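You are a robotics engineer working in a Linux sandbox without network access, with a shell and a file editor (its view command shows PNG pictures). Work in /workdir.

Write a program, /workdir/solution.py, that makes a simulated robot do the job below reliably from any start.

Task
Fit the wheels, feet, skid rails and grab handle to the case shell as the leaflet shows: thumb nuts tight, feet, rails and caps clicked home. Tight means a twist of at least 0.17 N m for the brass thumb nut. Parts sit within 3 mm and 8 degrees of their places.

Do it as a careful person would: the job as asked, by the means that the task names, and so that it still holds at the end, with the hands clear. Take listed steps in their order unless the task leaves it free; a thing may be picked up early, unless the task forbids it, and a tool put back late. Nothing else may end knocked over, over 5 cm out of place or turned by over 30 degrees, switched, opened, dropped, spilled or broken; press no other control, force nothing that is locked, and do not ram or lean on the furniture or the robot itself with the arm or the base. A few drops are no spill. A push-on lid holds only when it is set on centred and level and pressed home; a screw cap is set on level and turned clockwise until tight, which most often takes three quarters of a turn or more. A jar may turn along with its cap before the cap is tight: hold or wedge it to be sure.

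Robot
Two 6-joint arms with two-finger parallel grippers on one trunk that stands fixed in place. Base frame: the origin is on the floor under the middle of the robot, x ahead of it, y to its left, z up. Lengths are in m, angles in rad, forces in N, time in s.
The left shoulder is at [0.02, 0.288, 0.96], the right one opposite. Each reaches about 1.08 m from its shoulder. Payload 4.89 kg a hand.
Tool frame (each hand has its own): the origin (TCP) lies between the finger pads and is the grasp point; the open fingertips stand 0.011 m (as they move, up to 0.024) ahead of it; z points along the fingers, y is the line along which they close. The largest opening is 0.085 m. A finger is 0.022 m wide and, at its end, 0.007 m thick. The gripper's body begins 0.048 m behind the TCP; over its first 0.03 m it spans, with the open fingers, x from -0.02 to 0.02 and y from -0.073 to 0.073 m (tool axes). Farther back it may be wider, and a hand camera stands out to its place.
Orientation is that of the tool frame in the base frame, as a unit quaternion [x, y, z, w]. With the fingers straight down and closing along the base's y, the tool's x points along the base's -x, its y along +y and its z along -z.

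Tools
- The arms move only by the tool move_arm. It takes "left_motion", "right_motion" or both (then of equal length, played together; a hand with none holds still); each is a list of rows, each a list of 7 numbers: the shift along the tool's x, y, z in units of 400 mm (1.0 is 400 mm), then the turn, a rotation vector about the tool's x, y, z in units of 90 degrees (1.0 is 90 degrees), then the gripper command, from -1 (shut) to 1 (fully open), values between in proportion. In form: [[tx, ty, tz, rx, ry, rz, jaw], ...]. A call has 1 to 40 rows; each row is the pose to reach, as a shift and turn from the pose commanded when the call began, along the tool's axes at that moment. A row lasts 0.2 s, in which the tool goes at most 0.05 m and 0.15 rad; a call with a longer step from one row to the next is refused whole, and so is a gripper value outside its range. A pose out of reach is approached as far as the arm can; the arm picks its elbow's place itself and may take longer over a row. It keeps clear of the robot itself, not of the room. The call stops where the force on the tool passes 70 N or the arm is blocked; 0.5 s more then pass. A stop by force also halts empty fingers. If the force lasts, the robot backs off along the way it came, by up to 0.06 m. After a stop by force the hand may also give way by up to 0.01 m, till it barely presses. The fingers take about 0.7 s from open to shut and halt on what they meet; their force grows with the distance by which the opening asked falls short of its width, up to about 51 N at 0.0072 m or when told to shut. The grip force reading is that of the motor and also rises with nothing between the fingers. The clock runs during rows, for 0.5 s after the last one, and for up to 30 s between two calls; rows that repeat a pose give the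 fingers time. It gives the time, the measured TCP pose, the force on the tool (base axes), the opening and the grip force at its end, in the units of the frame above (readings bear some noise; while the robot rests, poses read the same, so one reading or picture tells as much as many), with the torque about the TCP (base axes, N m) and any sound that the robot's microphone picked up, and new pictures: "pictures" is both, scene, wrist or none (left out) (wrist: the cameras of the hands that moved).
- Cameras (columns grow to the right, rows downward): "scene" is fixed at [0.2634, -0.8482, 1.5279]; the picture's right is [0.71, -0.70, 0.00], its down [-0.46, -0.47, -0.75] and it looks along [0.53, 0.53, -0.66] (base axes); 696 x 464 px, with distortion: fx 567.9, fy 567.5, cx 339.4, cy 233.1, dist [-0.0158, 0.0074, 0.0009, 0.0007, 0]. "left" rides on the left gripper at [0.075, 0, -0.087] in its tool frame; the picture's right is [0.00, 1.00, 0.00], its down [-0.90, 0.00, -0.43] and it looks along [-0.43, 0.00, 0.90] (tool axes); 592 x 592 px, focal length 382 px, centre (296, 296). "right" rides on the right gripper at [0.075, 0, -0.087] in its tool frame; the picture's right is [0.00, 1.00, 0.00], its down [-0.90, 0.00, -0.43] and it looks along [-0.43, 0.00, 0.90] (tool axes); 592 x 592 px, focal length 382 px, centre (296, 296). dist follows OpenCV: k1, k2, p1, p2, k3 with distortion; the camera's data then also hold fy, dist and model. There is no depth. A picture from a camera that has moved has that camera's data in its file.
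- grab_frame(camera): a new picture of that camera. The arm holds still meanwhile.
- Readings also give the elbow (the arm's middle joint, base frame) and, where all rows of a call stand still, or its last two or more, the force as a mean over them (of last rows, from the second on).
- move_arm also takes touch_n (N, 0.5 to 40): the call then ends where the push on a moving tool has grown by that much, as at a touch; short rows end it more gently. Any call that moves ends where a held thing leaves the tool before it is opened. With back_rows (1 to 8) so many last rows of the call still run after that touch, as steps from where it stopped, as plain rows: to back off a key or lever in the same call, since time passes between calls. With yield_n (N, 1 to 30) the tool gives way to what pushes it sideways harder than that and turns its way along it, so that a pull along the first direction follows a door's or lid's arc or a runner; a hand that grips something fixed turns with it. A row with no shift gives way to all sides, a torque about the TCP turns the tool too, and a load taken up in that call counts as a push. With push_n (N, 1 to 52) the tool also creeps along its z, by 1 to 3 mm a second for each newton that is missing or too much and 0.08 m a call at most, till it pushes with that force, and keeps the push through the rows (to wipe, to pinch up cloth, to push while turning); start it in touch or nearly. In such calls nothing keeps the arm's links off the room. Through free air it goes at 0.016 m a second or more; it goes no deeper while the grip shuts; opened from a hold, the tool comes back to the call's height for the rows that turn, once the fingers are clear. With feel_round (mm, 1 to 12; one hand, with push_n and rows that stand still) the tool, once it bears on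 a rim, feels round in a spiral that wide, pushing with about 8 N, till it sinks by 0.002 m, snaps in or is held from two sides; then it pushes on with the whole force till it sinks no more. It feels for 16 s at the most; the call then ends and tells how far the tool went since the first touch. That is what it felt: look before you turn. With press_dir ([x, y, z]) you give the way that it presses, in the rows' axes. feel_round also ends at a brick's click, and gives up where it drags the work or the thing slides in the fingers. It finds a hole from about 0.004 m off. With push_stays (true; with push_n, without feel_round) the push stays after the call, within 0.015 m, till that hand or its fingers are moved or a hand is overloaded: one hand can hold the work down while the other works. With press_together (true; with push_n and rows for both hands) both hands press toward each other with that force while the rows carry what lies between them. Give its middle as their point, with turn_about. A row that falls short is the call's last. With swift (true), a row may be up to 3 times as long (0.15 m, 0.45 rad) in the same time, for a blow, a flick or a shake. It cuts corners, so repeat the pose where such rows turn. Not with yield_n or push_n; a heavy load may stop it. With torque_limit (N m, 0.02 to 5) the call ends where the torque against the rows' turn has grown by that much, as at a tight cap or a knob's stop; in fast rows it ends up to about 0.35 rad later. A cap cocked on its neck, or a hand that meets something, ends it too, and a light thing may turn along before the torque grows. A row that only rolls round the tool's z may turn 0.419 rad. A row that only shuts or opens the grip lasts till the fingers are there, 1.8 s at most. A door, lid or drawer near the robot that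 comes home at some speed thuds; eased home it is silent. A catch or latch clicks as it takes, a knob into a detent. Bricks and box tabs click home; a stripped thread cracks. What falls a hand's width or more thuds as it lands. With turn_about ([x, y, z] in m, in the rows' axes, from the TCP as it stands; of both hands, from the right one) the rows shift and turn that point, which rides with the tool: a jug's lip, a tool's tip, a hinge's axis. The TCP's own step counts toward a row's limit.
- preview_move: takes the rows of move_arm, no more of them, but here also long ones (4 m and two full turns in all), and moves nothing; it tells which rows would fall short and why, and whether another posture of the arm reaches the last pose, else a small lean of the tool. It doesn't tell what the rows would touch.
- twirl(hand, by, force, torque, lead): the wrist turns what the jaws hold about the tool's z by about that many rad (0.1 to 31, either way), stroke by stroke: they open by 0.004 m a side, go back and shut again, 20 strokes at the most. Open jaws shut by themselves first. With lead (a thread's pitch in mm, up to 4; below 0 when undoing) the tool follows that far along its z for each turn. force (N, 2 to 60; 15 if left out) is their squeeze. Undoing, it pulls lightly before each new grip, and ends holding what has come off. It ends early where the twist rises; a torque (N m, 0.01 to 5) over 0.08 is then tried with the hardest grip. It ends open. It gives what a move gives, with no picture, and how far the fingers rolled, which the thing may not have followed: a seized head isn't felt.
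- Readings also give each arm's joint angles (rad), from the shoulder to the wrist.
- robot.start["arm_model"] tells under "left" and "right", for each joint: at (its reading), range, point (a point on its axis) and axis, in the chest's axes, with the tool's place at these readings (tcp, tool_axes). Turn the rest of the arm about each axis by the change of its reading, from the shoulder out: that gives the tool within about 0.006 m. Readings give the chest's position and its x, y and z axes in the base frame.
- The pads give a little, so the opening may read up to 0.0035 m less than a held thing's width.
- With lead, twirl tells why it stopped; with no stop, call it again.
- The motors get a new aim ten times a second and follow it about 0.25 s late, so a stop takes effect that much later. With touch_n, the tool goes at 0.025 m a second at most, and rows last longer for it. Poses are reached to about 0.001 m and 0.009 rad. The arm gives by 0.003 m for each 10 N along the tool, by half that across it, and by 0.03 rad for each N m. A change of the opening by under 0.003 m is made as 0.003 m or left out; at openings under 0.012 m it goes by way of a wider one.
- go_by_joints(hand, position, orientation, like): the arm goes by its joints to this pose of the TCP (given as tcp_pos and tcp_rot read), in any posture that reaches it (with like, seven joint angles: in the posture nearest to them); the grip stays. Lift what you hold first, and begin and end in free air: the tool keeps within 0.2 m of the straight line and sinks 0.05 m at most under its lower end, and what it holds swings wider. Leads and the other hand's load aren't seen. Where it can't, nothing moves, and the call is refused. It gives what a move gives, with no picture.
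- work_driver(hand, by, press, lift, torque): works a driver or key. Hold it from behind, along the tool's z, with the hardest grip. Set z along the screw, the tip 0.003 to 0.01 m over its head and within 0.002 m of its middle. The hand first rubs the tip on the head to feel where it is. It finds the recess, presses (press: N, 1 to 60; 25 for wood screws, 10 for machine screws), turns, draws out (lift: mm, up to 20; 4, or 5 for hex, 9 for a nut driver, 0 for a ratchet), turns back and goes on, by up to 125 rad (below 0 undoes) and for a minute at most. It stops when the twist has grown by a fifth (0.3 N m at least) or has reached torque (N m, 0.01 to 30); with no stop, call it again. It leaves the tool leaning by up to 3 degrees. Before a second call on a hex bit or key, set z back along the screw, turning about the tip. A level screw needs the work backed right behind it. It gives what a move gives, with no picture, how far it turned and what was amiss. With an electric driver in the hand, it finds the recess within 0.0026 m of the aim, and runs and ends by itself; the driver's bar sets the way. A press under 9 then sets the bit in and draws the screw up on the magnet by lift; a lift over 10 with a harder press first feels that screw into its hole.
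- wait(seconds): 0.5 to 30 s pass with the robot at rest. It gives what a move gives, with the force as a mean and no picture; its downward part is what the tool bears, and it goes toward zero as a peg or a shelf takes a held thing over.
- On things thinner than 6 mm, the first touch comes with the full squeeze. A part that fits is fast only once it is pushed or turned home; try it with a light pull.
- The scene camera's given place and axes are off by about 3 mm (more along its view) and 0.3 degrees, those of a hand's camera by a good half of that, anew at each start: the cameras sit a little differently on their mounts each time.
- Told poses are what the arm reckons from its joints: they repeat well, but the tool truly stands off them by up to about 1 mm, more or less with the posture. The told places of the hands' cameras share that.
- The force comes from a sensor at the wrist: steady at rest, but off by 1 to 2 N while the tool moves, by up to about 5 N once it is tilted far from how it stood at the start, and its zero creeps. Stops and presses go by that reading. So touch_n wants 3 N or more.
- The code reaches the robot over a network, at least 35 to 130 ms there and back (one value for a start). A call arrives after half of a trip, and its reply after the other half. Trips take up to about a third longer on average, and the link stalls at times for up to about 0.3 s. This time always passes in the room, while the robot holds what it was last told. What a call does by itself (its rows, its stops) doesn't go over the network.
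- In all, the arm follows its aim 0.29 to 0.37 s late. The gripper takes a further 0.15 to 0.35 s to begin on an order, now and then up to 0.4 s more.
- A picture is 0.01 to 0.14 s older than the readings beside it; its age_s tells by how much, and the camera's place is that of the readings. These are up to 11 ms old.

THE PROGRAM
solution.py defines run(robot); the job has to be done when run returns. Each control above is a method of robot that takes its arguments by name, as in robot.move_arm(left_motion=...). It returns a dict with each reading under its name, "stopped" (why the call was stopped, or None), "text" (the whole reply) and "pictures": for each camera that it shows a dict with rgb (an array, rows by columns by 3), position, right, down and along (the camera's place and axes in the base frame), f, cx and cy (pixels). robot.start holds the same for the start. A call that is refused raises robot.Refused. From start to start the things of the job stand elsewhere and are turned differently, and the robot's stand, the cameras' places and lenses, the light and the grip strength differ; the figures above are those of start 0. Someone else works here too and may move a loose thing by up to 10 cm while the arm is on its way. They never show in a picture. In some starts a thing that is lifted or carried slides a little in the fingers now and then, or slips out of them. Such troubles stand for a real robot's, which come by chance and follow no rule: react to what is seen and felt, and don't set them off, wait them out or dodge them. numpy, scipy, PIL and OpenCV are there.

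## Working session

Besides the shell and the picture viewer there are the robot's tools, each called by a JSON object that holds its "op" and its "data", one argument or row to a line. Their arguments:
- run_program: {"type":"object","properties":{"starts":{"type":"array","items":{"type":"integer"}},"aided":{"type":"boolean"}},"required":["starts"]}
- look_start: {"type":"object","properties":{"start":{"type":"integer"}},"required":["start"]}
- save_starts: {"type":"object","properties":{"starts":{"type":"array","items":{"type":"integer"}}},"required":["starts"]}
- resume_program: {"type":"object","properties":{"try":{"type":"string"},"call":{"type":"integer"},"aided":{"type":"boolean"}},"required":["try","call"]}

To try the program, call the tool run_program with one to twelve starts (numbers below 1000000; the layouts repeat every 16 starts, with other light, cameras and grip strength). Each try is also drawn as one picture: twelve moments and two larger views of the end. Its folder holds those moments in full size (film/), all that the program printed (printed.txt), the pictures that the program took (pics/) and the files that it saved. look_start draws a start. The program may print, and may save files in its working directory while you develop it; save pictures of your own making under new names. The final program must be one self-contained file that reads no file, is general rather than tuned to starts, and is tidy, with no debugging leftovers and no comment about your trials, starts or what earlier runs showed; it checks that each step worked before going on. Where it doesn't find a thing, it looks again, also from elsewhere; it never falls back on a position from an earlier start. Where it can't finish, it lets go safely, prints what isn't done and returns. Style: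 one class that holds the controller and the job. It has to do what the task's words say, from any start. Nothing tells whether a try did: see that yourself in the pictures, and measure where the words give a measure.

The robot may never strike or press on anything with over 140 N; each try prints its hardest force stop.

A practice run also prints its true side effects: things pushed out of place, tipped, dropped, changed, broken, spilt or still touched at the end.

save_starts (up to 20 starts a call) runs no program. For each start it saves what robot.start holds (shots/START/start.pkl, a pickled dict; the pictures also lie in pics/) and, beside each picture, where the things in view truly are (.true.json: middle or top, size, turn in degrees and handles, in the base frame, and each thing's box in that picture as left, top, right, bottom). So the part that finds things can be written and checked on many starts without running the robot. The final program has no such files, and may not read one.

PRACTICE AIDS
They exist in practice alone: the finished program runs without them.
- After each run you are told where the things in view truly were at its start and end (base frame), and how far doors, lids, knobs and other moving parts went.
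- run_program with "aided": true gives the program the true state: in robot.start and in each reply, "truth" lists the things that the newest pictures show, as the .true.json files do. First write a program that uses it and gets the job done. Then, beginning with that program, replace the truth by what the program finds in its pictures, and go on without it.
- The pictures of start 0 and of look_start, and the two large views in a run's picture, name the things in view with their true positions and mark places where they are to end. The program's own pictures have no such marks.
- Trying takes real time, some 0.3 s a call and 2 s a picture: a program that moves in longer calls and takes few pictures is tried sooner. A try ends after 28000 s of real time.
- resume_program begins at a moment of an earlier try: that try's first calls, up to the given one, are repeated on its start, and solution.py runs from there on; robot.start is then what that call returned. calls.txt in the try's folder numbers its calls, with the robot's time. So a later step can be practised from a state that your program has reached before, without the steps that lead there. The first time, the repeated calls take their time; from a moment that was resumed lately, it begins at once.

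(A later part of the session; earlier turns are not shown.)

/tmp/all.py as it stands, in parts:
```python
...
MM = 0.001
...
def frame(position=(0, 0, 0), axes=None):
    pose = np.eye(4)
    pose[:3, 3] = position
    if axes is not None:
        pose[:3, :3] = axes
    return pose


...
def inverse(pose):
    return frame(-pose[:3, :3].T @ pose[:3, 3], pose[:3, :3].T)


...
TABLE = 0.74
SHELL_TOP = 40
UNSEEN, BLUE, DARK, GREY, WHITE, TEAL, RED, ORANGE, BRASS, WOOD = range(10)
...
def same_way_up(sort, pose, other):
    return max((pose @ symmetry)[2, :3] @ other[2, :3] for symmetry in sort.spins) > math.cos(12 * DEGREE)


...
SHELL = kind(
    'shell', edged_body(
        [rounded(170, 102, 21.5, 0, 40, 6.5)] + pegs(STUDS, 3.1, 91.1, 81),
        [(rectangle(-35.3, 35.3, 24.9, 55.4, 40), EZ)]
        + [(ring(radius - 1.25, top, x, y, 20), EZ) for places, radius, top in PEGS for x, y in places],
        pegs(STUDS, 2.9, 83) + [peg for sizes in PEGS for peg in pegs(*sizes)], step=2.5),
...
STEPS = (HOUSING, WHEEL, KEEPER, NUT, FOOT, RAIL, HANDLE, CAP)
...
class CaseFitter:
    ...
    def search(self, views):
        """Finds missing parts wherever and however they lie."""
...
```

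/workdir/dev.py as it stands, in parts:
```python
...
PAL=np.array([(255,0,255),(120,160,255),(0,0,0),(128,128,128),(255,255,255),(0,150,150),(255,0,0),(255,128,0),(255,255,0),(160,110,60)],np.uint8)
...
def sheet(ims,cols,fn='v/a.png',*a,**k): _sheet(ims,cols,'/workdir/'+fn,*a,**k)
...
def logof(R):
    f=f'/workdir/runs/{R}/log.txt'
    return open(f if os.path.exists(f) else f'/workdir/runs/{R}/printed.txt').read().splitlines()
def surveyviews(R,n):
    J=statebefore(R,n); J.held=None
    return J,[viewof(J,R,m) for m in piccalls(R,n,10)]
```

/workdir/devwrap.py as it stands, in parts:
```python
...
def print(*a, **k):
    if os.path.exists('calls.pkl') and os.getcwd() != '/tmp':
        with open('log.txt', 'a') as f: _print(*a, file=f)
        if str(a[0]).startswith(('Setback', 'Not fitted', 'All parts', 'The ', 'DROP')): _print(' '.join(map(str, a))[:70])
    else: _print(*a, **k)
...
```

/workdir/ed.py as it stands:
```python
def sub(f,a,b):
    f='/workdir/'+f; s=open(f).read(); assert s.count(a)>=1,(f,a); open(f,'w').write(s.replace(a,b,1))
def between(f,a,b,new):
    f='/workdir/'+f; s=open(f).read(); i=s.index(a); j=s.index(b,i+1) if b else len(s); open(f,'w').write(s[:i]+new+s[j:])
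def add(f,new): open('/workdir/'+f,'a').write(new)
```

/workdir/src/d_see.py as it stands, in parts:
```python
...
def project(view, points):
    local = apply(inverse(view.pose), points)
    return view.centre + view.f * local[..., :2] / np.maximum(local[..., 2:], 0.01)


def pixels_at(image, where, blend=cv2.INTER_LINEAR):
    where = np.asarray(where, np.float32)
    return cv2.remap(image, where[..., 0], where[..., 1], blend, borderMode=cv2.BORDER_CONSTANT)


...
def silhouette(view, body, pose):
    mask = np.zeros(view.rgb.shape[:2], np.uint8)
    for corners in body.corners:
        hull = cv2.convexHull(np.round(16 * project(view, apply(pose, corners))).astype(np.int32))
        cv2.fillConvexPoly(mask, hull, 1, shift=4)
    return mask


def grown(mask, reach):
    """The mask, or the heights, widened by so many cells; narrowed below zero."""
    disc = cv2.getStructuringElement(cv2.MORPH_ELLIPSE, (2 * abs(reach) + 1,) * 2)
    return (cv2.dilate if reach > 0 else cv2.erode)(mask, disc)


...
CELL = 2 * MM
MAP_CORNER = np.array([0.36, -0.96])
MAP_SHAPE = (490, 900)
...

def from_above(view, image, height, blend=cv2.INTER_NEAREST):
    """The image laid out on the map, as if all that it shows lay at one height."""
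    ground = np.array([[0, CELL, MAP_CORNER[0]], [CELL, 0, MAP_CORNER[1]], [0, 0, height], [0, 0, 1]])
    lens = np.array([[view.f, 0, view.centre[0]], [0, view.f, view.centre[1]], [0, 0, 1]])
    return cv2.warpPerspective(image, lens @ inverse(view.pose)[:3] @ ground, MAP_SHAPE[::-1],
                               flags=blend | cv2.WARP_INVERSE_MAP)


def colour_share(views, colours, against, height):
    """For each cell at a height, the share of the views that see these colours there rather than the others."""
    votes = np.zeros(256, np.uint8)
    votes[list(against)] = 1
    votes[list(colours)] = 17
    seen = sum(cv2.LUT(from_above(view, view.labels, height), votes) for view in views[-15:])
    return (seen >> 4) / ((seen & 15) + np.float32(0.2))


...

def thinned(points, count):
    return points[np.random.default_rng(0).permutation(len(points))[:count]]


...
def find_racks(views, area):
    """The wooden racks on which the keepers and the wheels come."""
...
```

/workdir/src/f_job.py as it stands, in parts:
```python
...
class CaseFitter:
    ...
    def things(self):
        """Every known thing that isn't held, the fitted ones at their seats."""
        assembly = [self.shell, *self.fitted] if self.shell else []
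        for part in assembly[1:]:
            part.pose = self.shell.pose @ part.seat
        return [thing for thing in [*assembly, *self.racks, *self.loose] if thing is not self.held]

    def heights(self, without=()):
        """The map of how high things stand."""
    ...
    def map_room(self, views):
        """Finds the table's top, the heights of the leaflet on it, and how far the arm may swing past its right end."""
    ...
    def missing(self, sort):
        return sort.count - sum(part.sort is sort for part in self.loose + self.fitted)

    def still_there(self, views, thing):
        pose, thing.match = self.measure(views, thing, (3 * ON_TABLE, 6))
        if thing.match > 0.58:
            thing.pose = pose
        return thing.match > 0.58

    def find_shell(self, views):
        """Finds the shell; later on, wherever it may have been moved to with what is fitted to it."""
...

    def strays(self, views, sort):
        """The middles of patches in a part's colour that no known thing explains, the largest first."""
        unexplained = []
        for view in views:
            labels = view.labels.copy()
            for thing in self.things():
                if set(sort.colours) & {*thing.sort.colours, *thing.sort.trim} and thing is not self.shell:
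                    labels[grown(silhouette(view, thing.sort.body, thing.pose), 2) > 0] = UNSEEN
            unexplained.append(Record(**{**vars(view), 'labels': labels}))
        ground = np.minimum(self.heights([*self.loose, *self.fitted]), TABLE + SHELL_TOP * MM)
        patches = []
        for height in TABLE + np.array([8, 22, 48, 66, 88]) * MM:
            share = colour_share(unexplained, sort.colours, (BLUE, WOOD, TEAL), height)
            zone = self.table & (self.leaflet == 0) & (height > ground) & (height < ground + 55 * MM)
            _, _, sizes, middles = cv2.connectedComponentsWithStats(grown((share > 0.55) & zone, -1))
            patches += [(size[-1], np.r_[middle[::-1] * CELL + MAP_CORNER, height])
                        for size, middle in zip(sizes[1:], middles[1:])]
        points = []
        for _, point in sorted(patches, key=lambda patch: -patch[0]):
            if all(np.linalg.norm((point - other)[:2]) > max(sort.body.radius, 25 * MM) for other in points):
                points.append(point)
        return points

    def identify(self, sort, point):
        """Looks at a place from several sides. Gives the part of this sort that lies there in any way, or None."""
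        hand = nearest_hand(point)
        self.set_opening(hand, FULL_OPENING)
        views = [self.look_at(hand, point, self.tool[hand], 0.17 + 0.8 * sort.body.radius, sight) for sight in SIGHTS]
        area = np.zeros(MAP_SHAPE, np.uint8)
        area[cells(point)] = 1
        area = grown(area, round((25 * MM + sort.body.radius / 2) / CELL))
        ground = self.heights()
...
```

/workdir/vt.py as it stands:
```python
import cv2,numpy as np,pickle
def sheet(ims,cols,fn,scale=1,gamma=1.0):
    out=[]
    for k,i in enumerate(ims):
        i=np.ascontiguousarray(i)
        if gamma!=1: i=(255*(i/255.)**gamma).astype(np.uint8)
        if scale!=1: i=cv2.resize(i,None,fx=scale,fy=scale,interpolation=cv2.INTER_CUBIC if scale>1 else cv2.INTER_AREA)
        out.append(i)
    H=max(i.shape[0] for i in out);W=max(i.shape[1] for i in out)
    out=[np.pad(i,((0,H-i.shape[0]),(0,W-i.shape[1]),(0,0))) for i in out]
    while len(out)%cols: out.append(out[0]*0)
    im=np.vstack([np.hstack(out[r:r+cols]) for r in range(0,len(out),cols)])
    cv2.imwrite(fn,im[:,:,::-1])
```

View /workdir/v/a.png

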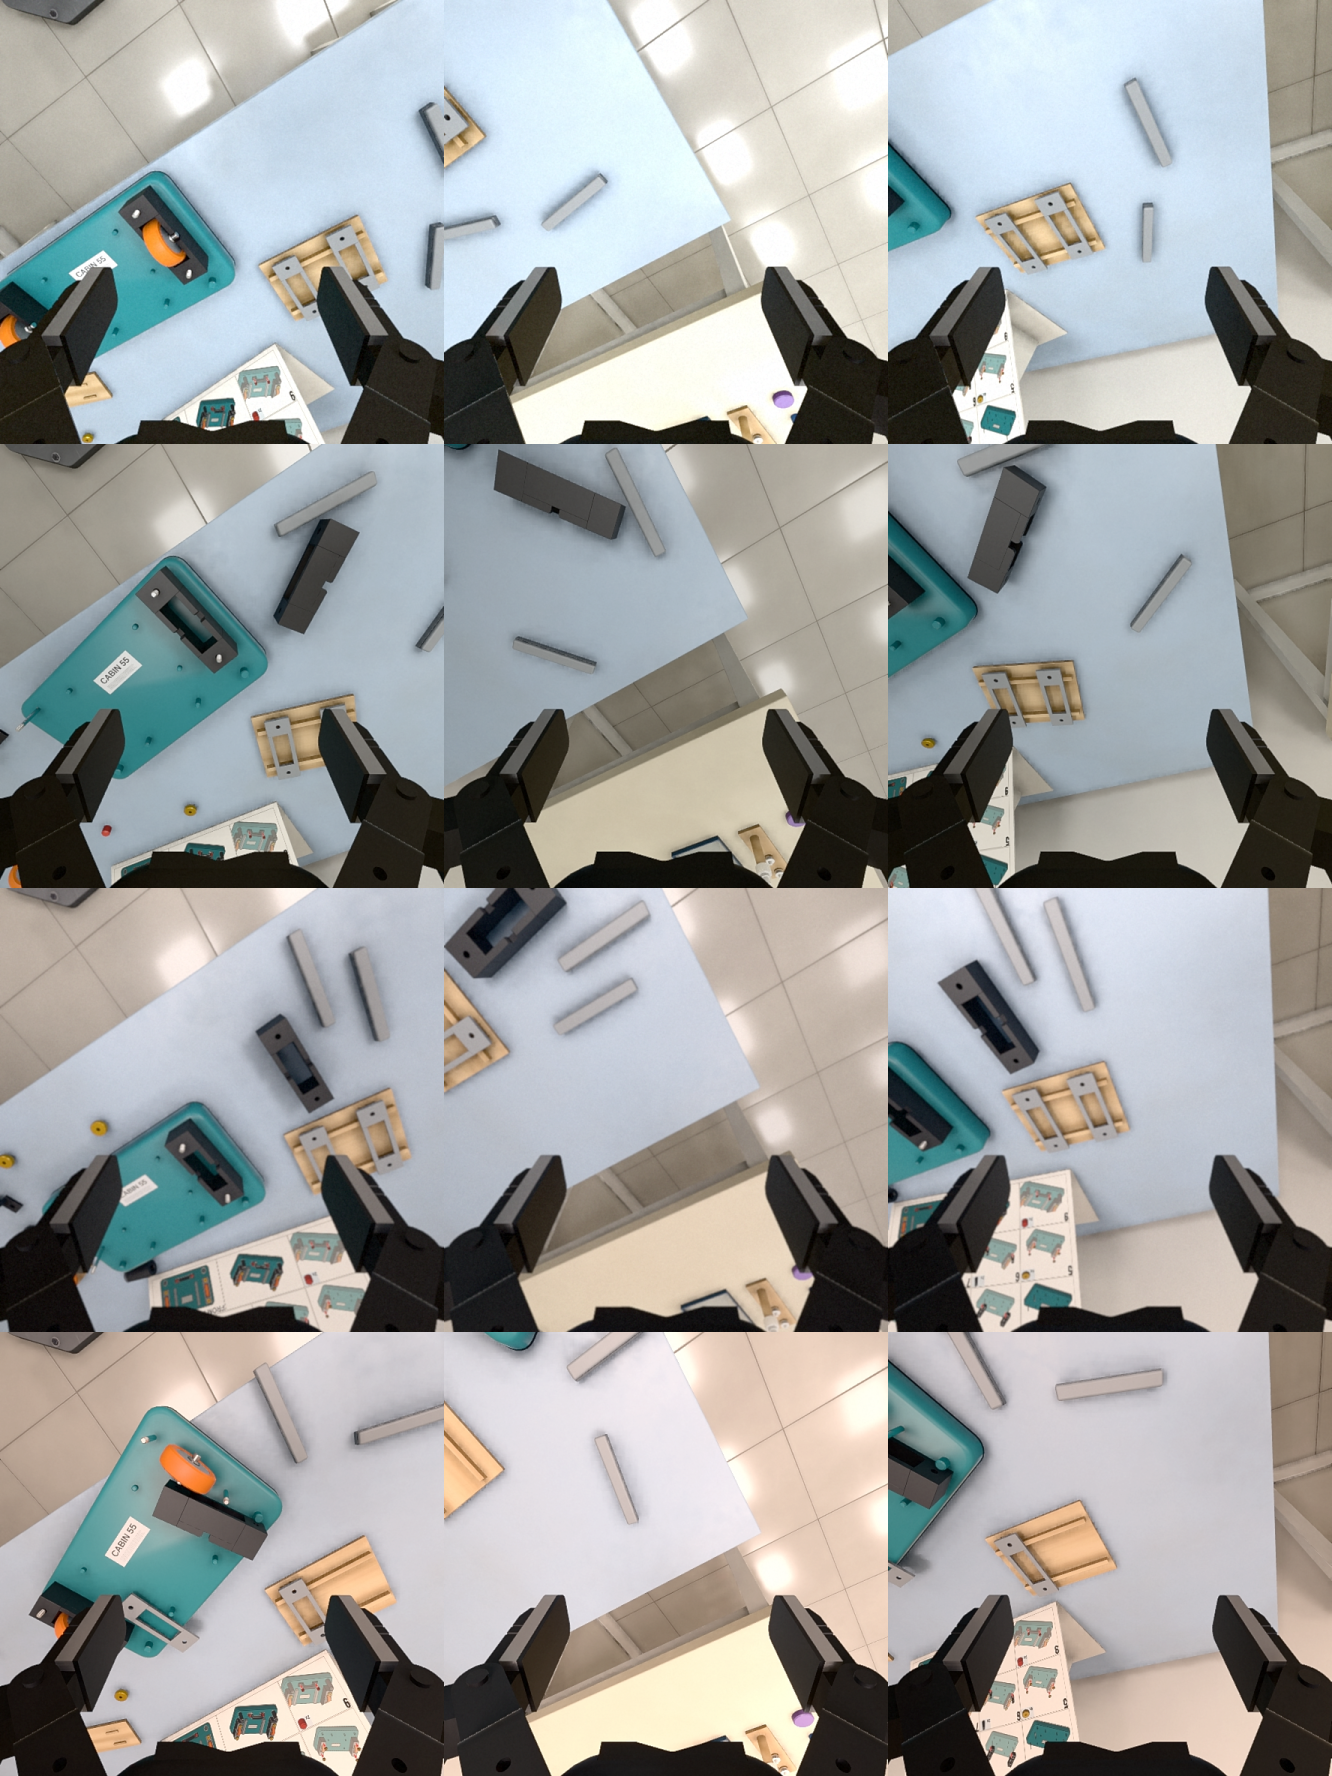

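```bash
cd /workdir && cp -r src /tmp/src_before_search && cat > t.py <<'E'
from ed import *
between('src/d_see.py','def from_above(','def colour_share','''def map_lens(view, height):
    """The projection from the map's cells at one height to the picture."""
    ground = np.array([[0, CELL, MAP_CORNER[0]], [CELL, 0, MAP_CORNER[1]], [0, 0, height], [0, 0, 1]])
    lens = np.array([[view.f, 0, view.centre[0]], [0, view.f, view.centre[1]], [0, 0, 1]])
    return lens @ inverse(view.pose)[:3] @ ground


def from_above(view, image, height):
    """The image laid out on the map, as if all that it shows lay at one height."""
    return cv2.warpPerspective(image, map_lens(view, height), MAP_SHAPE[::-1],
                               flags=cv2.INTER_NEAREST | cv2.WARP_INVERSE_MAP)


def in_picture(view, mask):
    """A mask on the table as the view shows it."""
    return cv2.warpPerspective(mask, map_lens(view, TABLE), view.labels.shape[::-1], flags=cv2.INTER_NEAREST)


''')
sub('src/d_see.py','def thinned(points','''def tumbled_poses(views, sort, point):
    """Poses near a point, in any attitude, at which a thing lies within its colours in all the views, best first. A
    swarm of poses climbs by ever smaller random steps."""
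    chance, body = np.random.default_rng(0), sort.body
    points = 0.97 * (thinned(np.vstack([body.points, body.vertices]), 90) - body.middle)
    masks = [np.select([np.isin(view.labels, sort.colours), np.isin(view.labels, (UNSEEN, *sort.trim))],
                       np.float32([1, 0.6])) for view in views]
    axes = Rotation.from_quat(chance.normal(size=(1500, 4))).as_matrix()
    places = point + chance.normal(size=(1500, 3)) * (5 * MM + 0.25 * body.radius)

    def fill(images, axes, places):
        spots = points @ axes.transpose(0, 2, 1) + places[:, None]
        return (np.prod([pixels_at(image, project(view, spots)).mean(1) for view, image in zip(views, images)], axis=0)
                - 30 * np.maximum(TABLE - spots[..., 2].min(1), 0))

    for size, count in (1, 400), (0.5, 200), (0.25, 100), (0.12, 60), (0.06, 60):
        images = [cv2.GaussianBlur(mask, (0, 0), 1 + 200 * size * body.radius) for mask in masks]
        scores = fill(images, axes, places)
        best = np.argsort(-scores)[:count]
        axes, places, scores = axes[best], places[best], scores[best]
        for _ in range(6000 // count):
            steps = chance.normal(size=(2, count, 3)) * size * chance.random((2, count, 1))
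            tried = axes @ Rotation.from_rotvec(steps[0] * agility).as_matrix(), places + 0.25 * body.radius * steps[1]
            new = fill(images, *tried)
            better = new > scores
            axes[better], places[better], scores[better] = tried[0][better], tried[1][better], new[better]
    found = []
    for k in np.argsort(-scores):
        pose = frame(places[k] - axes[k] @ body.middle, axes[k])
        if not any(same_way_up(sort, pose, other) for other in found):
            found.append(pose)
    return found[:8]


def thinned(points''')
sub('src/d_see.py','''    axes = Rotation.from_quat(chance''','''    agility = 0.35 * body.radius / np.sqrt((points ** 2).sum(1)[:, None] - points ** 2).max(0)
    axes = Rotation.from_quat(chance''')
between('src/f_job.py','    def strays(','    def identify','''    def unexplained(self, views, sort):
        """The views without the room round the table and without the known things that share a part's colours."""
        area, rest_of_views = grown(self.table & (self.leaflet == 0), -2), []
        for view in views:
            shown = in_picture(view, area) | silhouette(view, SHELL.body, self.shell.pose)
            labels = np.where(shown | (view.labels == BLUE), view.labels, UNSEEN).astype(np.uint8)
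            for thing in self.things():
                if set(sort.colours) & {*thing.sort.colours, *thing.sort.trim} and thing is not self.shell:
                    labels[grown(silhouette(view, thing.sort.body, thing.pose), 2) > 0] = UNSEEN
            rest_of_views.append(Record(**{**vars(view), 'labels': labels}))
        return rest_of_views

    def strays(self, views, sort):
        """The middles of patches in a part's colour that no known thing explains, the largest first."""
        views = self.unexplained(views, sort)
        ground = np.minimum(self.heights([*self.loose, *self.fitted]), TABLE + SHELL_TOP * MM)
        patches = []
        for height in TABLE + np.array([8, 22, 48, 66, 88]) * MM:
            share = colour_share(views, sort.colours, (BLUE, WOOD, TEAL), height)
            zone = self.table & (self.leaflet == 0) & (height > ground) & (height < ground + 55 * MM)
            _, _, sizes, middles = cv2.connectedComponentsWithStats(grown((share > 0.55) & zone, -1))
            patches += [(size[-1], np.r_[middle[::-1] * CELL + MAP_CORNER, height])
                        for size, middle in zip(sizes[1:], middles[1:])]
        points = []
        self.patches = []  # DEV
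        for _, point in sorted(patches, key=lambda patch: -patch[0]):
            if all(np.linalg.norm((point - other)[:2]) > max(sort.body.radius, 25 * MM) for other in points):
                points.append(point)
                self.patches.append((_, point))  # DEV
        return points

''')
E
python t.py && cat > t2.py <<'E'
from dev import *
for R,ns in (('023_start33',(45,137,149)),('023_start39',(12,37,85,159,180)),('023_start42',(31,70,88)),('023_start47',(32,110,251,426)),('023_start37',(31,63,166,254,323)),('023_start45',(38,)),('023_start41',(140,))):
  for n in ns:
    ms=[int(re.match(r'\[(\d+)',l)[1]) for l in logof(R) if 'missing [(' in l]
    n=min(ms,key=lambda m:abs(m-n))
    J,V=surveyviews(R,n)
    J.dev=lambda *a:None
    J.map_room(V); J.racks=find_racks(V,J.table&(J.leaflet==0)); J.find_shell(V)
    J.loose=[p for p in J.loose if J.still_there(V,p)]
    for s in STEPS:
        if J.missing(s)>0:
            J.strays(V,s); print(R[-2:],n,s.name,J.missing(s),*[f'{a}{(p*1000).round().astype(int)}' for a,p in J.patches[:6]])
E
python t2.py
```

```text
33 45 housing 1 1743[770 209 762] 3[1248  534  788] 2[902 269 762] 1[1016  184  748] 1[742  92 828]
39 37 housing 1 940[657 -65 788] 563[ 707 -330  748] 144[798 255 748] 7[1032  121  748] 3[920 148 762] 1[1058  194  748]
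39 37 thumb nut 1
39 37 handle 1 940[657 -65 788] 563[ 707 -330  748] 144[798 255 748] 7[1032  121  748] 3[920 148 762] 1[1058  194  748]
39 85 housing 1 1760[829 258 762] 3[920 148 762] 2[1060  199  748] 1[1030  106  748] 1[946 234 762]
39 85 thumb nut 2 1[ 698 -326  748] 1[ 684 -484  762] 1[ 930 -416  762]
39 159 housing 1 1484[733 290 762] 4[672 341 748] 4[1033  123  748] 3[943 235 762] 2[1059  196  748] 2[919 148 762]
39 159 rail 1 1490[733 290 762] 384[666 340 748] 28[695  12 788] 9[1028   82  748] 7[1012  183  788] 3[1072  230  748]
39 180 housing 1 1470[734 290 762] 5[920 149 762] 4[672 333 748] 4[945 235 762] 3[1019  119  762] 3[1045  205  762]
39 180 rail 1 1622[737 293 748] 366[666 342 748] 21[699  -7 788] 5[1017  194  788] 4[1025   78  748] 3[ 979 -406  748]
42 31 housing 1 1393[834 112 788] 29[755 180 748] 1[900 214 748] 1[920 120 762] 1[988 320 762]
42 70 housing 1 1586[784 249 748] 13[740 307 748] 1[900 226 762] 1[904 316 762]
42 70 rail 2 1597[784 249 748] 255[749 372 748] 233[715 313 748] 36[818 -62 788] 11[ 981 -339  748] 9[904 356 748]
42 88 housing 1 1602[780 249 762] 4[1018  226  748] 1[892 216 748] 1[904 316 762] 1[988 320 762]
47 32 housing 1 1328[719  -6 806] 3[890 286 762] 3[894 196 762] 3[993 291 762] 2[997 201 762]
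47 110 housing 1 1483[722 155 806] 12[786 199 762] 4[894 196 762] 3[1012  192  748] 2[889 286 762] 2[746 -93 828]
47 110 thumb nut 1 1[ 630 -294  762]
47 110 cap 1 70[ 839 -352  748]
47 251 wheel 1 629[ 936 -183  748] 79[ 905 -196  788]
47 251 thumb nut 1 4[ 954 -201  748]
47 426 keeper 1 1755[600 -76 748] 819[718 160 806] 765[600 287 748] 230[781 -17 788] 224[870   6 788] 194[ 681 -334  762]
47 426 thumb nut 2 90[ 952 -196  748] 7[ 641 -310  748]
37 31 housing 1 1677[805 170 762] 9[879 163 748] 3[716 490 748] 2[874 283 762] 1[976 164 748] 1[988 278 748]
37 63 housing 2 1879[809 169 762] 950[674 439 748] 24[883 186 748] 5[976 166 748] 4[ 826 -495  748] 3[875 283 762]
37 166 housing 1 1899[810 167 762] 26[883 185 748] 3[989 266 748] 2[ 825 -496  748] 2[874 283 762] 1[976 164 748]
37 166 thumb nut 1 75[706 -71 748]
37 254 housing 1 1726[802 166 762] 23[ 779 -205  806] 11[978 179 748] 4[985 278 748] 2[874 283 762] 1[880 180 748]
37 254 wheel 1 320[ 763 -204  828] 17[ 819 -270  748] 13[ 796 -201  788]
37 254 thumb nut 1 60[ 711 -512  748]
37 254 cap 1 62[ 776 -592  748]
37 323 housing 1 1837[804 167 762] 3[ 825 -495  748] 3[949 143 748] 3[875 283 762] 2[878 161 748] 1[988 266 748]
37 323 keeper 1 731[894 174 762] 63[771 -66 788] 42[700  69 828] 11[805  66 828] 5[962 153 748] 2[ 707 -204  828]
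45 39 housing 1 1561[913 152 762] 39[788 157 788] 34[851 113 828] 2[1080  295  748] 1[958 272 748] 1[990 182 748]
41 140 housing 1 565[733 358 788] 451[ 840 -562  748] 5[754 504 748] 3[1007  240  748] 3[700 170 828] 2[886 331 762]
41 140 thumb nut 1 83[ 760 -257  748]
41 140 foot 1 565[733 358 788] 451[ 840 -562  748] 5[754 504 748] 3[1007  240  748] 3[700 170 828] 2[793 504 748]
41 140 rail 1 572[733 357 788] 464[760 513 748] 452[ 840 -562  748] 42[698  36 788] 4[1083 -219  788] 3[700 170 828]
```

```bash
cd /workdir && cat > t2.py <<'E'
from dev import *
ims=[]
for R,n,pts in (('023_start39',85,[(0.698,-0.326),(0.684,-0.484)]),('023_start47',110,[(0.63,-0.294)]),('023_start36',490,[(0.70,-0.62),(0.69,-0.29)])):
    ms=[int(re.match(r'\[(\d+)',l)[1]) for l in logof(R) if 'missing [' in l]
    n=min(ms,key=lambda m:abs(m-n))
    J,V=surveyviews(R,n); print(R,n,J.gain)
    for p in pts:
        row=[]
        for v in V:
            w=project(v,np.r_[p,0.748])
            if (w>25).all() and (w<567).all():
                x,y=w.astype(int); a=v.rgb[y-24:y+24,x-24:x+24]; b=PAL[v.labels[y-24:y+24,x-24:x+24]]
                row.append(cv2.resize(np.hstack([a,b]),None,fx=2.4,fy=2.4,interpolation=cv2.INTER_NEAREST)); print(p,(a[20:28,20:28].reshape(-1,3)*J.gain[v.hand]).mean(0).round())
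        ims+=(row+[np.zeros_like(row[0])]*6)[:6]
sheet(ims,6)
E
python t2.py
```

```text
023_start39 85 {'left': array([1.05, 1.07, 1.08], dtype=float32), 'right': array([1.07, 1.09, 1.12], dtype=float32)}
(0.698, -0.326) [54. 52. 46.]
(0.698, -0.326) [130. 105.  30.]
(0.698, -0.326) [39. 42. 45.]
(0.684, -0.484) [120. 109.  55.]
(0.684, -0.484) [144. 113.  20.]
(0.684, -0.484) [130. 105.  25.]
(0.684, -0.484) [248. 214. 151.]
(0.684, -0.484) [250. 213. 142.]
(0.684, -0.484) [55. 49. 21.]
023_start47 110 {'left': array([0.83, 0.95, 0.98], dtype=float32), 'right': array([1.06, 1.05, 1.04], dtype=float32)}
(0.63, -0.294) [121. 109.  65.]
(0.63, -0.294) [241. 228. 192.]
(0.63, -0.294) [21. 22. 23.]
023_start36 490 {'left': array([0.95, 0.97, 1.02], dtype=float32), 'right': array([0.72, 0.75, 0.81], dtype=float32)}
(0.7, -0.62) [171. 137.  22.]
(0.7, -0.62) [180. 184. 136.]
(0.69, -0.29) [167. 130.  22.]
(0.69, -0.29) [175. 177. 113.]
(0.69, -0.29) [152. 147. 110.]
```

View /workdir/v/a.png

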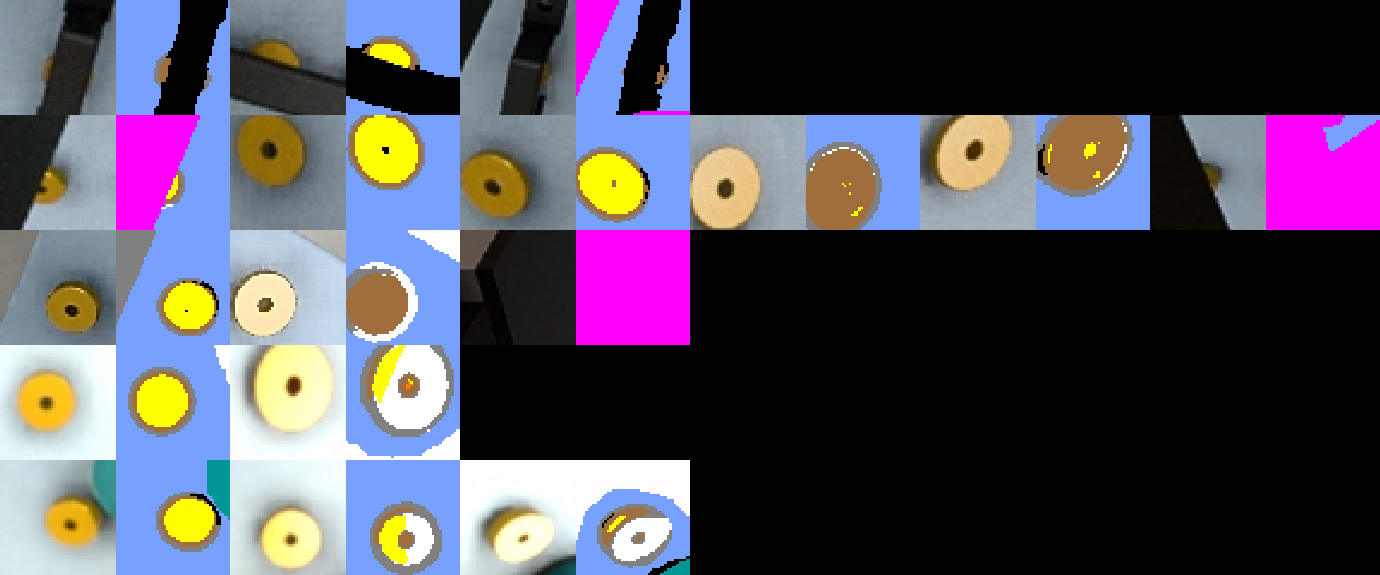

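```bash
cd /workdir && cat > t2.py <<'E'
from dev import *
import collections
S=collections.defaultdict(list)
for d in sorted(glob.glob('/workdir/runs/0[12]*')):
    R=os.path.basename(d)
    if int(R[:3])<17: continue
    cur=None
    try: L=logof(R)
    except FileNotFoundError: continue
    for l in L:
        if '] plan ' in l: cur=[]; 
        m=re.search(r'\] down (housing|wheel|keeper|thumb nut|foot|rail|handle|cap) .*\[(.*)\]',l)
        if m and cur is not None:
            if not cur: S[m[1]].append((R,cur))
            cur.append([float(x) for x in m[2].split()])
for k,v in S.items():
    print(k,len(v),[len(c) for _,c in v], 'z',np.round([c[-1][2] for _,c in v],1))
    for R,c in v:
        if len(c)>1: print('   ',R,c)
E
python t2.py; grep -h duel runs/023_*/log.txt | sed 's/ \+/ /g' | head -0; grep -h -A1 duel runs/023_*/log.txt | sed 's/ \+/ /g' | awk '/duel/{d=d" | "$0} /identify/{print $4,$5,d; d=""}' | sed 's/\[[0-9]* [0-9]*s\] duel//g' | cut -c1-170 | sort | head -60
```

```text
foot 6 [1, 9, 1, 1, 1, 1] z [ 5.9 16.5  2.5  2.   2.4  1.9]
    018_start19 [[0.29, 0.04, 20.88], [0.9, 0.43, 12.02], [-0.34, 1.33, 17.52], [0.45, 1.14, 9.63], [0.0, 0.08, 17.88], [0.4, 1.7, 9.45], [0.66, -0.02, 10.63], [0.94, 1.72, 17.43], [2.71, 3.77, 16.46]]
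rail 6 [1, 1, 1, 3, 1, 1] z [2.6 3.3 2.  2.3 1.6 2.3]
    022_start32 [[-0.23, -0.32, 7.89], [0.75, 0.0, 9.24], [-0.73, -0.05, 2.32]]
handle 3 [1, 1, 1] z [0.8 0.3 1.3]
cap 5 [1, 3, 5, 5, 1] z [2.9 3.4 3.7 4.1 3.8]
    022_start32 [[0.21, -0.13, 8.25], [0.68, -0.03, 9.42], [-0.7, 0.11, 3.4]]
    022_start32 [[-0.49, -0.19, 10.19], [0.63, 0.02, 10.95], [-0.71, -0.36, 9.73], [-0.12, 0.67, 10.71], [-0.28, -0.72, 3.7]]
    023_start36 [[0.07, -0.42, 9.29], [0.73, 0.55, 9.82], [-0.45, -0.06, 9.55], [-0.01, 0.46, 10.41], [-0.63, -0.52, 4.07]]
thumb nut 15 [1, 1, 1, 1, 1, 1, 1, 1, 1, 1, 1, 1, 1, 1, 1] z [6.  5.8 6.  5.6 6.2 6.2 5.9 6.3 6.3 6.2 5.9 6.4 6.  6.6 7.2]
housing 14 [1, 1, 2, 1, 1, 1, 1, 1, 1, 1, 1, 1, 1, 1] z [ 0.6  1.   0.1  0.6  0.3 -0.1  0.8  0.9 -0.7  0.6  0.6  0.2  0.4  0.7]
    022_start33 [[-0.02, -0.17, 49.73], [0.5, 0.21, 0.1]]
wheel 16 [1, 1, 1, 1, 1, 1, 1, 1, 1, 1, 1, 1, 1, 1, 1, 1] z [ 1.7  1.8  2.1  1.2  2.2  2.  -0.5  2.  -1.2 -1.7  1.3  0.4 -0.7  1.5  1.7 -1.1]
keeper 5 [1, 1, 1, 1, 1] z [3.2 4.4 3.8 4.3 3.5]
cap [  |  [ 0. -0. 1.] 0.649 [-0. -0. -1.] 0.07
housing [  |  [-0. 0. -1.] 0.574 [0. 0. 1.] 0.108
housing [  |  [-0. 0. 1.] 0.198 [-0. 0. -1.] 0.191 |  [-0. 0. 1.] 0.209 [ 1. 0. -0.] 0.182 |  [-0. 0. 1.] 0.208 [ 1. -0. 0.] 0.179
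housing [  |  [-0. 0. 1.] 0.206 [-0. 0. -1.] 0.188 |  [-0. 0. 1.] 0.202 [ 1. -0. -0.] 0.176 |  [-0. 0. 1.] 0.202 [ 1. -0. 0.] 0.179
housing [  |  [-0. 0. 1.] 0.208 [ 0. -0. -1.] 0.185 |  [-0. 0. 1.] 0.209 [1. 0. 0.] 0.185 |  [-0. 0. 1.] 0.207 [ 1. 0. -0.] 0.184
housing [  |  [-0. 0. 1.] 0.327 [ 0. 0. -1.] 0.109
housing [  |  [1. 0. 0.3] 0.384 [ 1. -0. -0.3] 0.07
housing [  |  [1. 0. 0.] 0.205 [-0. -0. 1.] 0.199
housing [0.67  |  [ 0. -0. 1.] 0.473 [-0. -0. -1.] 0.104
housing [0.7  |  [0. 0. 1.] 0.318 [ 0. -0. -1.] 0.15
housing [0.71  |  [-0. -0. 1.] 0.35 [ 0. -0. -1.] 0.211
housing [0.71  |  [-0. 0. 1.] 0.682 [ 1. -0. 0.] 0.086 |  [-0. 0. 1.] 0.67 [ 0. -0. -1.] 0.282 |  [-0. 0. 1.] 0.679 [ 1. 0. -0.] 0.081
housing [0.77  |  [ 0. -0. -1.] 0.454 [-0. -0. 1.] 0.118 |  [ 0. -0. -1.] 0.513 [1. 0. 0.] 0.19 |  [ 0. -0. -1.] 0.516 [ 1. -0. -0.] 0.18
housing [0.77  |  [-0. -0. 1.] 0.604 [ 0. -0. -1.] 0.109
housing [0.78  |  [-0. -0. 1.] 0.643 [ 0. -0. -1.] 0.105
housing [0.79  |  [ 0. -0. -1.] 0.372 [-0. -0. 1.] 0.512 |  [-0. -0. 1.] 0.652 [ 1. -0. 0.] 0.368 |  [-0. -0. 1.] 0.642 [ 1. -0. 0.] 0.21
housing [0.79  |  [ 1. -0. 0.] 0.255 [-0. -0. 1.] 0.597 |  [-0. -0. 1.] 0.536 [ 0. -0. -1.] 0.141 |  [-0. -0. 1.] 0.587 [ 1. -0. -0.] 0.403
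housing [0.79  |  [ 1. -0. 0.] 0.743 [ 0. -0. -1.] 0.605 |  [ 1. -0. 0.] 0.743 [-0. -0. 1.] 0.661
housing [0.8  |  [ 0.2 -0. 1. ] 0.145 [-0.2 0. -1. ] 0.127 |  [ 0.2 -0. 1. ] 0.28 [ 1. 0. -0.2] 0.169 |  [ 0.2 -0. 1. ] 0.286 [ 1. -0. 0.2] 0.15
housing [0.8  |  [ 0.2 -0. 1. ] 0.145 [-0.2 0. -1. ] 0.162 |  [ 0.2 -0. 1. ] 0.273 [ 1. 0. -0.2] 0.16 |  [ 0.2 -0. 1. ] 0.271 [ 1. -0. 0.2] 0.159
housing [0.8  |  [ 0.2 -0. 1. ] 0.16 [-0.2 0. -1. ] 0.229 |  [ 0.2 -0. 1. ] 0.258 [ 1. 0.1 -0.2] 0.171 |  [ 0.2 -0. 1. ] 0.26 [ 1. -0. 0.2] 0.152
housing [0.8  |  [ 0.2 -0. 1. ] 0.18 [-0.2 0. -1. ] 0.181 |  [ 0.2 -0. 1. ] 0.269 [ 1. -0. 0.2] 0.15 |  [ 0.2 -0. 1. ] 0.264 [ 1. 0. -0.2] 0.154
housing [0.8  |  [ 0.2 -0. 1. ] 0.259 [-0.1 -0. -1. ] 0.199 |  [ 0.2 -0. 1. ] 0.28 [ 1. 0. -0.2] 0.165 |  [ 0.2 -0. 1. ] 0.28 [ 1. -0. 0.2] 0.162
housing [0.8  |  [ 0.2 -0. 1. ] 0.268 [-0.1 -0. -1. ] 0.179 |  [ 0.2 -0. 1. ] 0.276 [ 1. 0. -0.1] 0.166 |  [ 0.2 -0. 1. ] 0.28 [ 1. -0. 0.2] 0.154
housing [0.8  |  [0.2 0. 1. ] 0.166 [-0.2 0. -1. ] 0.168 |  [0.2 0. 1. ] 0.272 [ 1. 0. -0.1] 0.177 |  [0.2 0. 1. ] 0.274 [ 1. -0. 0.2] 0.158
housing [0.8  |  [0.2 0. 1. ] 0.168 [-0.2 0. -1. ] 0.189 |  [0.2 0. 1. ] 0.256 [ 1. 0. -0.1] 0.156 |  [0.2 0. 1. ] 0.256 [ 1. -0. 0.2] 0.147
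housing [0.8  |  [0.2 0. 1. ] 0.178 [-0.2 0. -1. ] 0.168 |  [0.2 0. 1. ] 0.274 [ 1. 0. -0.2] 0.155 |  [0.2 0. 1. ] 0.279 [ 1. -0. 0.3] 0.152
housing [0.8  |  [0.2 0. 1. ] 0.184 [-0.2 0. -1. ] 0.138 |  [0.2 0. 1. ] 0.261 [ 1. 0. -0.2] 0.155 |  [0.2 0. 1. ] 0.263 [ 1. -0. 0.2] 0.154
housing [0.8  |  [0.2 0. 1. ] 0.192 [-0.2 0. -1. ] 0.182 |  [0.2 0. 1. ] 0.283 [ 1. 0. -0.1] 0.18 |  [0.2 0. 1. ] 0.286 [ 1. -0. 0.2] 0.156
housing [0.8  |  [0.2 0. 1. ] 0.193 [-0.2 0. -1. ] 0.163 |  [0.2 0. 1. ] 0.266 [ 1. -0. 0.2] 0.156 |  [0.2 0. 1. ] 0.274 [ 1. 0. -0.2] 0.16
housing [0.8  |  [0.2 0. 1. ] 0.202 [-0.1 0. -1. ] 0.184 |  [0.2 0. 1. ] 0.284 [ 1. 0. -0.1] 0.162 |  [0.2 0. 1. ] 0.279 [ 1. -0. 0.2] 0.157
housing [0.8  |  [0.2 0. 1. ] 0.202 [-0.2 0. -1. ] 0.154 |  [0.2 0. 1. ] 0.259 [ 1. 0.1 -0.2] 0.168 |  [0.2 0. 1. ] 0.25 [ 1. -0. 0.2] 0.163
housing [0.8  |  [0.2 0. 1. ] 0.216 [-0.2 0. -1. ] 0.129 |  [0.2 0. 1. ] 0.264 [ 1. 0. -0.2] 0.16 |  [0.2 0. 1. ] 0.262 [ 1. -0. 0.2] 0.154
housing [0.8  |  [0.2 0. 1. ] 0.221 [-0.1 0. -1. ] 0.17 |  [0.2 0. 1. ] 0.281 [ 1. 0. -0.2] 0.17
housing [0.8  |  [0.2 0. 1. ] 0.229 [ 1. 0. -0.1] 0.18 |  [0.2 0. 1. ] 0.194 [-0.2 0. -1. ] 0.152 |  [0.2 0. 1. ] 0.23 [ 1. -0.1 0.2] 0.156
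housing [0.81  |  [ 1. -0. 0.1] 0.264 [-0.1 -0. -1. ] 0.168
housing [0.81  |  [ 1. -0. 0.] 0.155 [-0.1 -0. -1. ] 0.115
housing [0.81  |  [ 1. 0. -0.] 0.166 [-0. 0. -1.] 0.165 |  [ 1. 0. -0.] 0.19 [ 0. -0. -1.] 0.159
housing [0.81  |  [-0.1 -0. -1. ] 0.136 [0.2 0. 1. ] 0.241
housing [0.81  |  [-0.2 -0. -1. ] 0.215 [1. 0. 0.] 0.154 |  [-0.2 -0. -1. ] 0.217 [ 1. 0. -0.] 0.164 |  [-0.2 -0. -1. ] 0.181 [-0. -0. 1.] 0.14
housing [0.81  |  [1. 0. 0.] 0.182 [-0.1 -0. -1. ] 0.171
housing [0.83  |  [ 0. -0. 1.] 0.644 [-0. -0. -1.] 0.084
housing [0.89  |  [ 1. 0.1 -0.1] 0.177 [ 1. -0.1 0.1] 0.168
housing [0.9  |  [ 1. 0. -0.1] 0.159 [ 1. -0.1 0.1] 0.202
housing [0.92  |  [ 1. -0.1 -0.1] 0.149 [1. 0.1 0. ] 0.199
rail [0.66  |  [-0. -0. 1.] 0.582 [ 1. -0. 0.3] 0.708 |  [-0. -0. 1.] 0.815 [ 1. -0. -0.] 0.732 |  [-0. -0. 1.] 0.605 [ 0.2 -0. -1. ] 0.602
rail [0.66  |  [-0. 0. 1.] 0.738 [ 1. -0. -0.1] 0.718
rail [0.66  |  [-0.1 -0. 1. ] 0.318 [ 1. 0. -0.1] 0.69
rail [0.66  |  [-0.1 -0. 1. ] 0.357 [ 1. 0. -0.1] 0.744
rail [0.66  |  [-0.1 -0. 1. ] 0.494 [ 1. -0. -0.] 0.745
rail [0.76  |  [-0. -0. 1.] 0.573 [ 1. -0. 0.1] 0.794
thumb nut  |  [-0. -0. -1.] 0.396 [-0. -0. 1.] 0.173
thumb nut  |  [-0. -0. -1.] 0.427 [-0. 0. 1.] 0.168
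```

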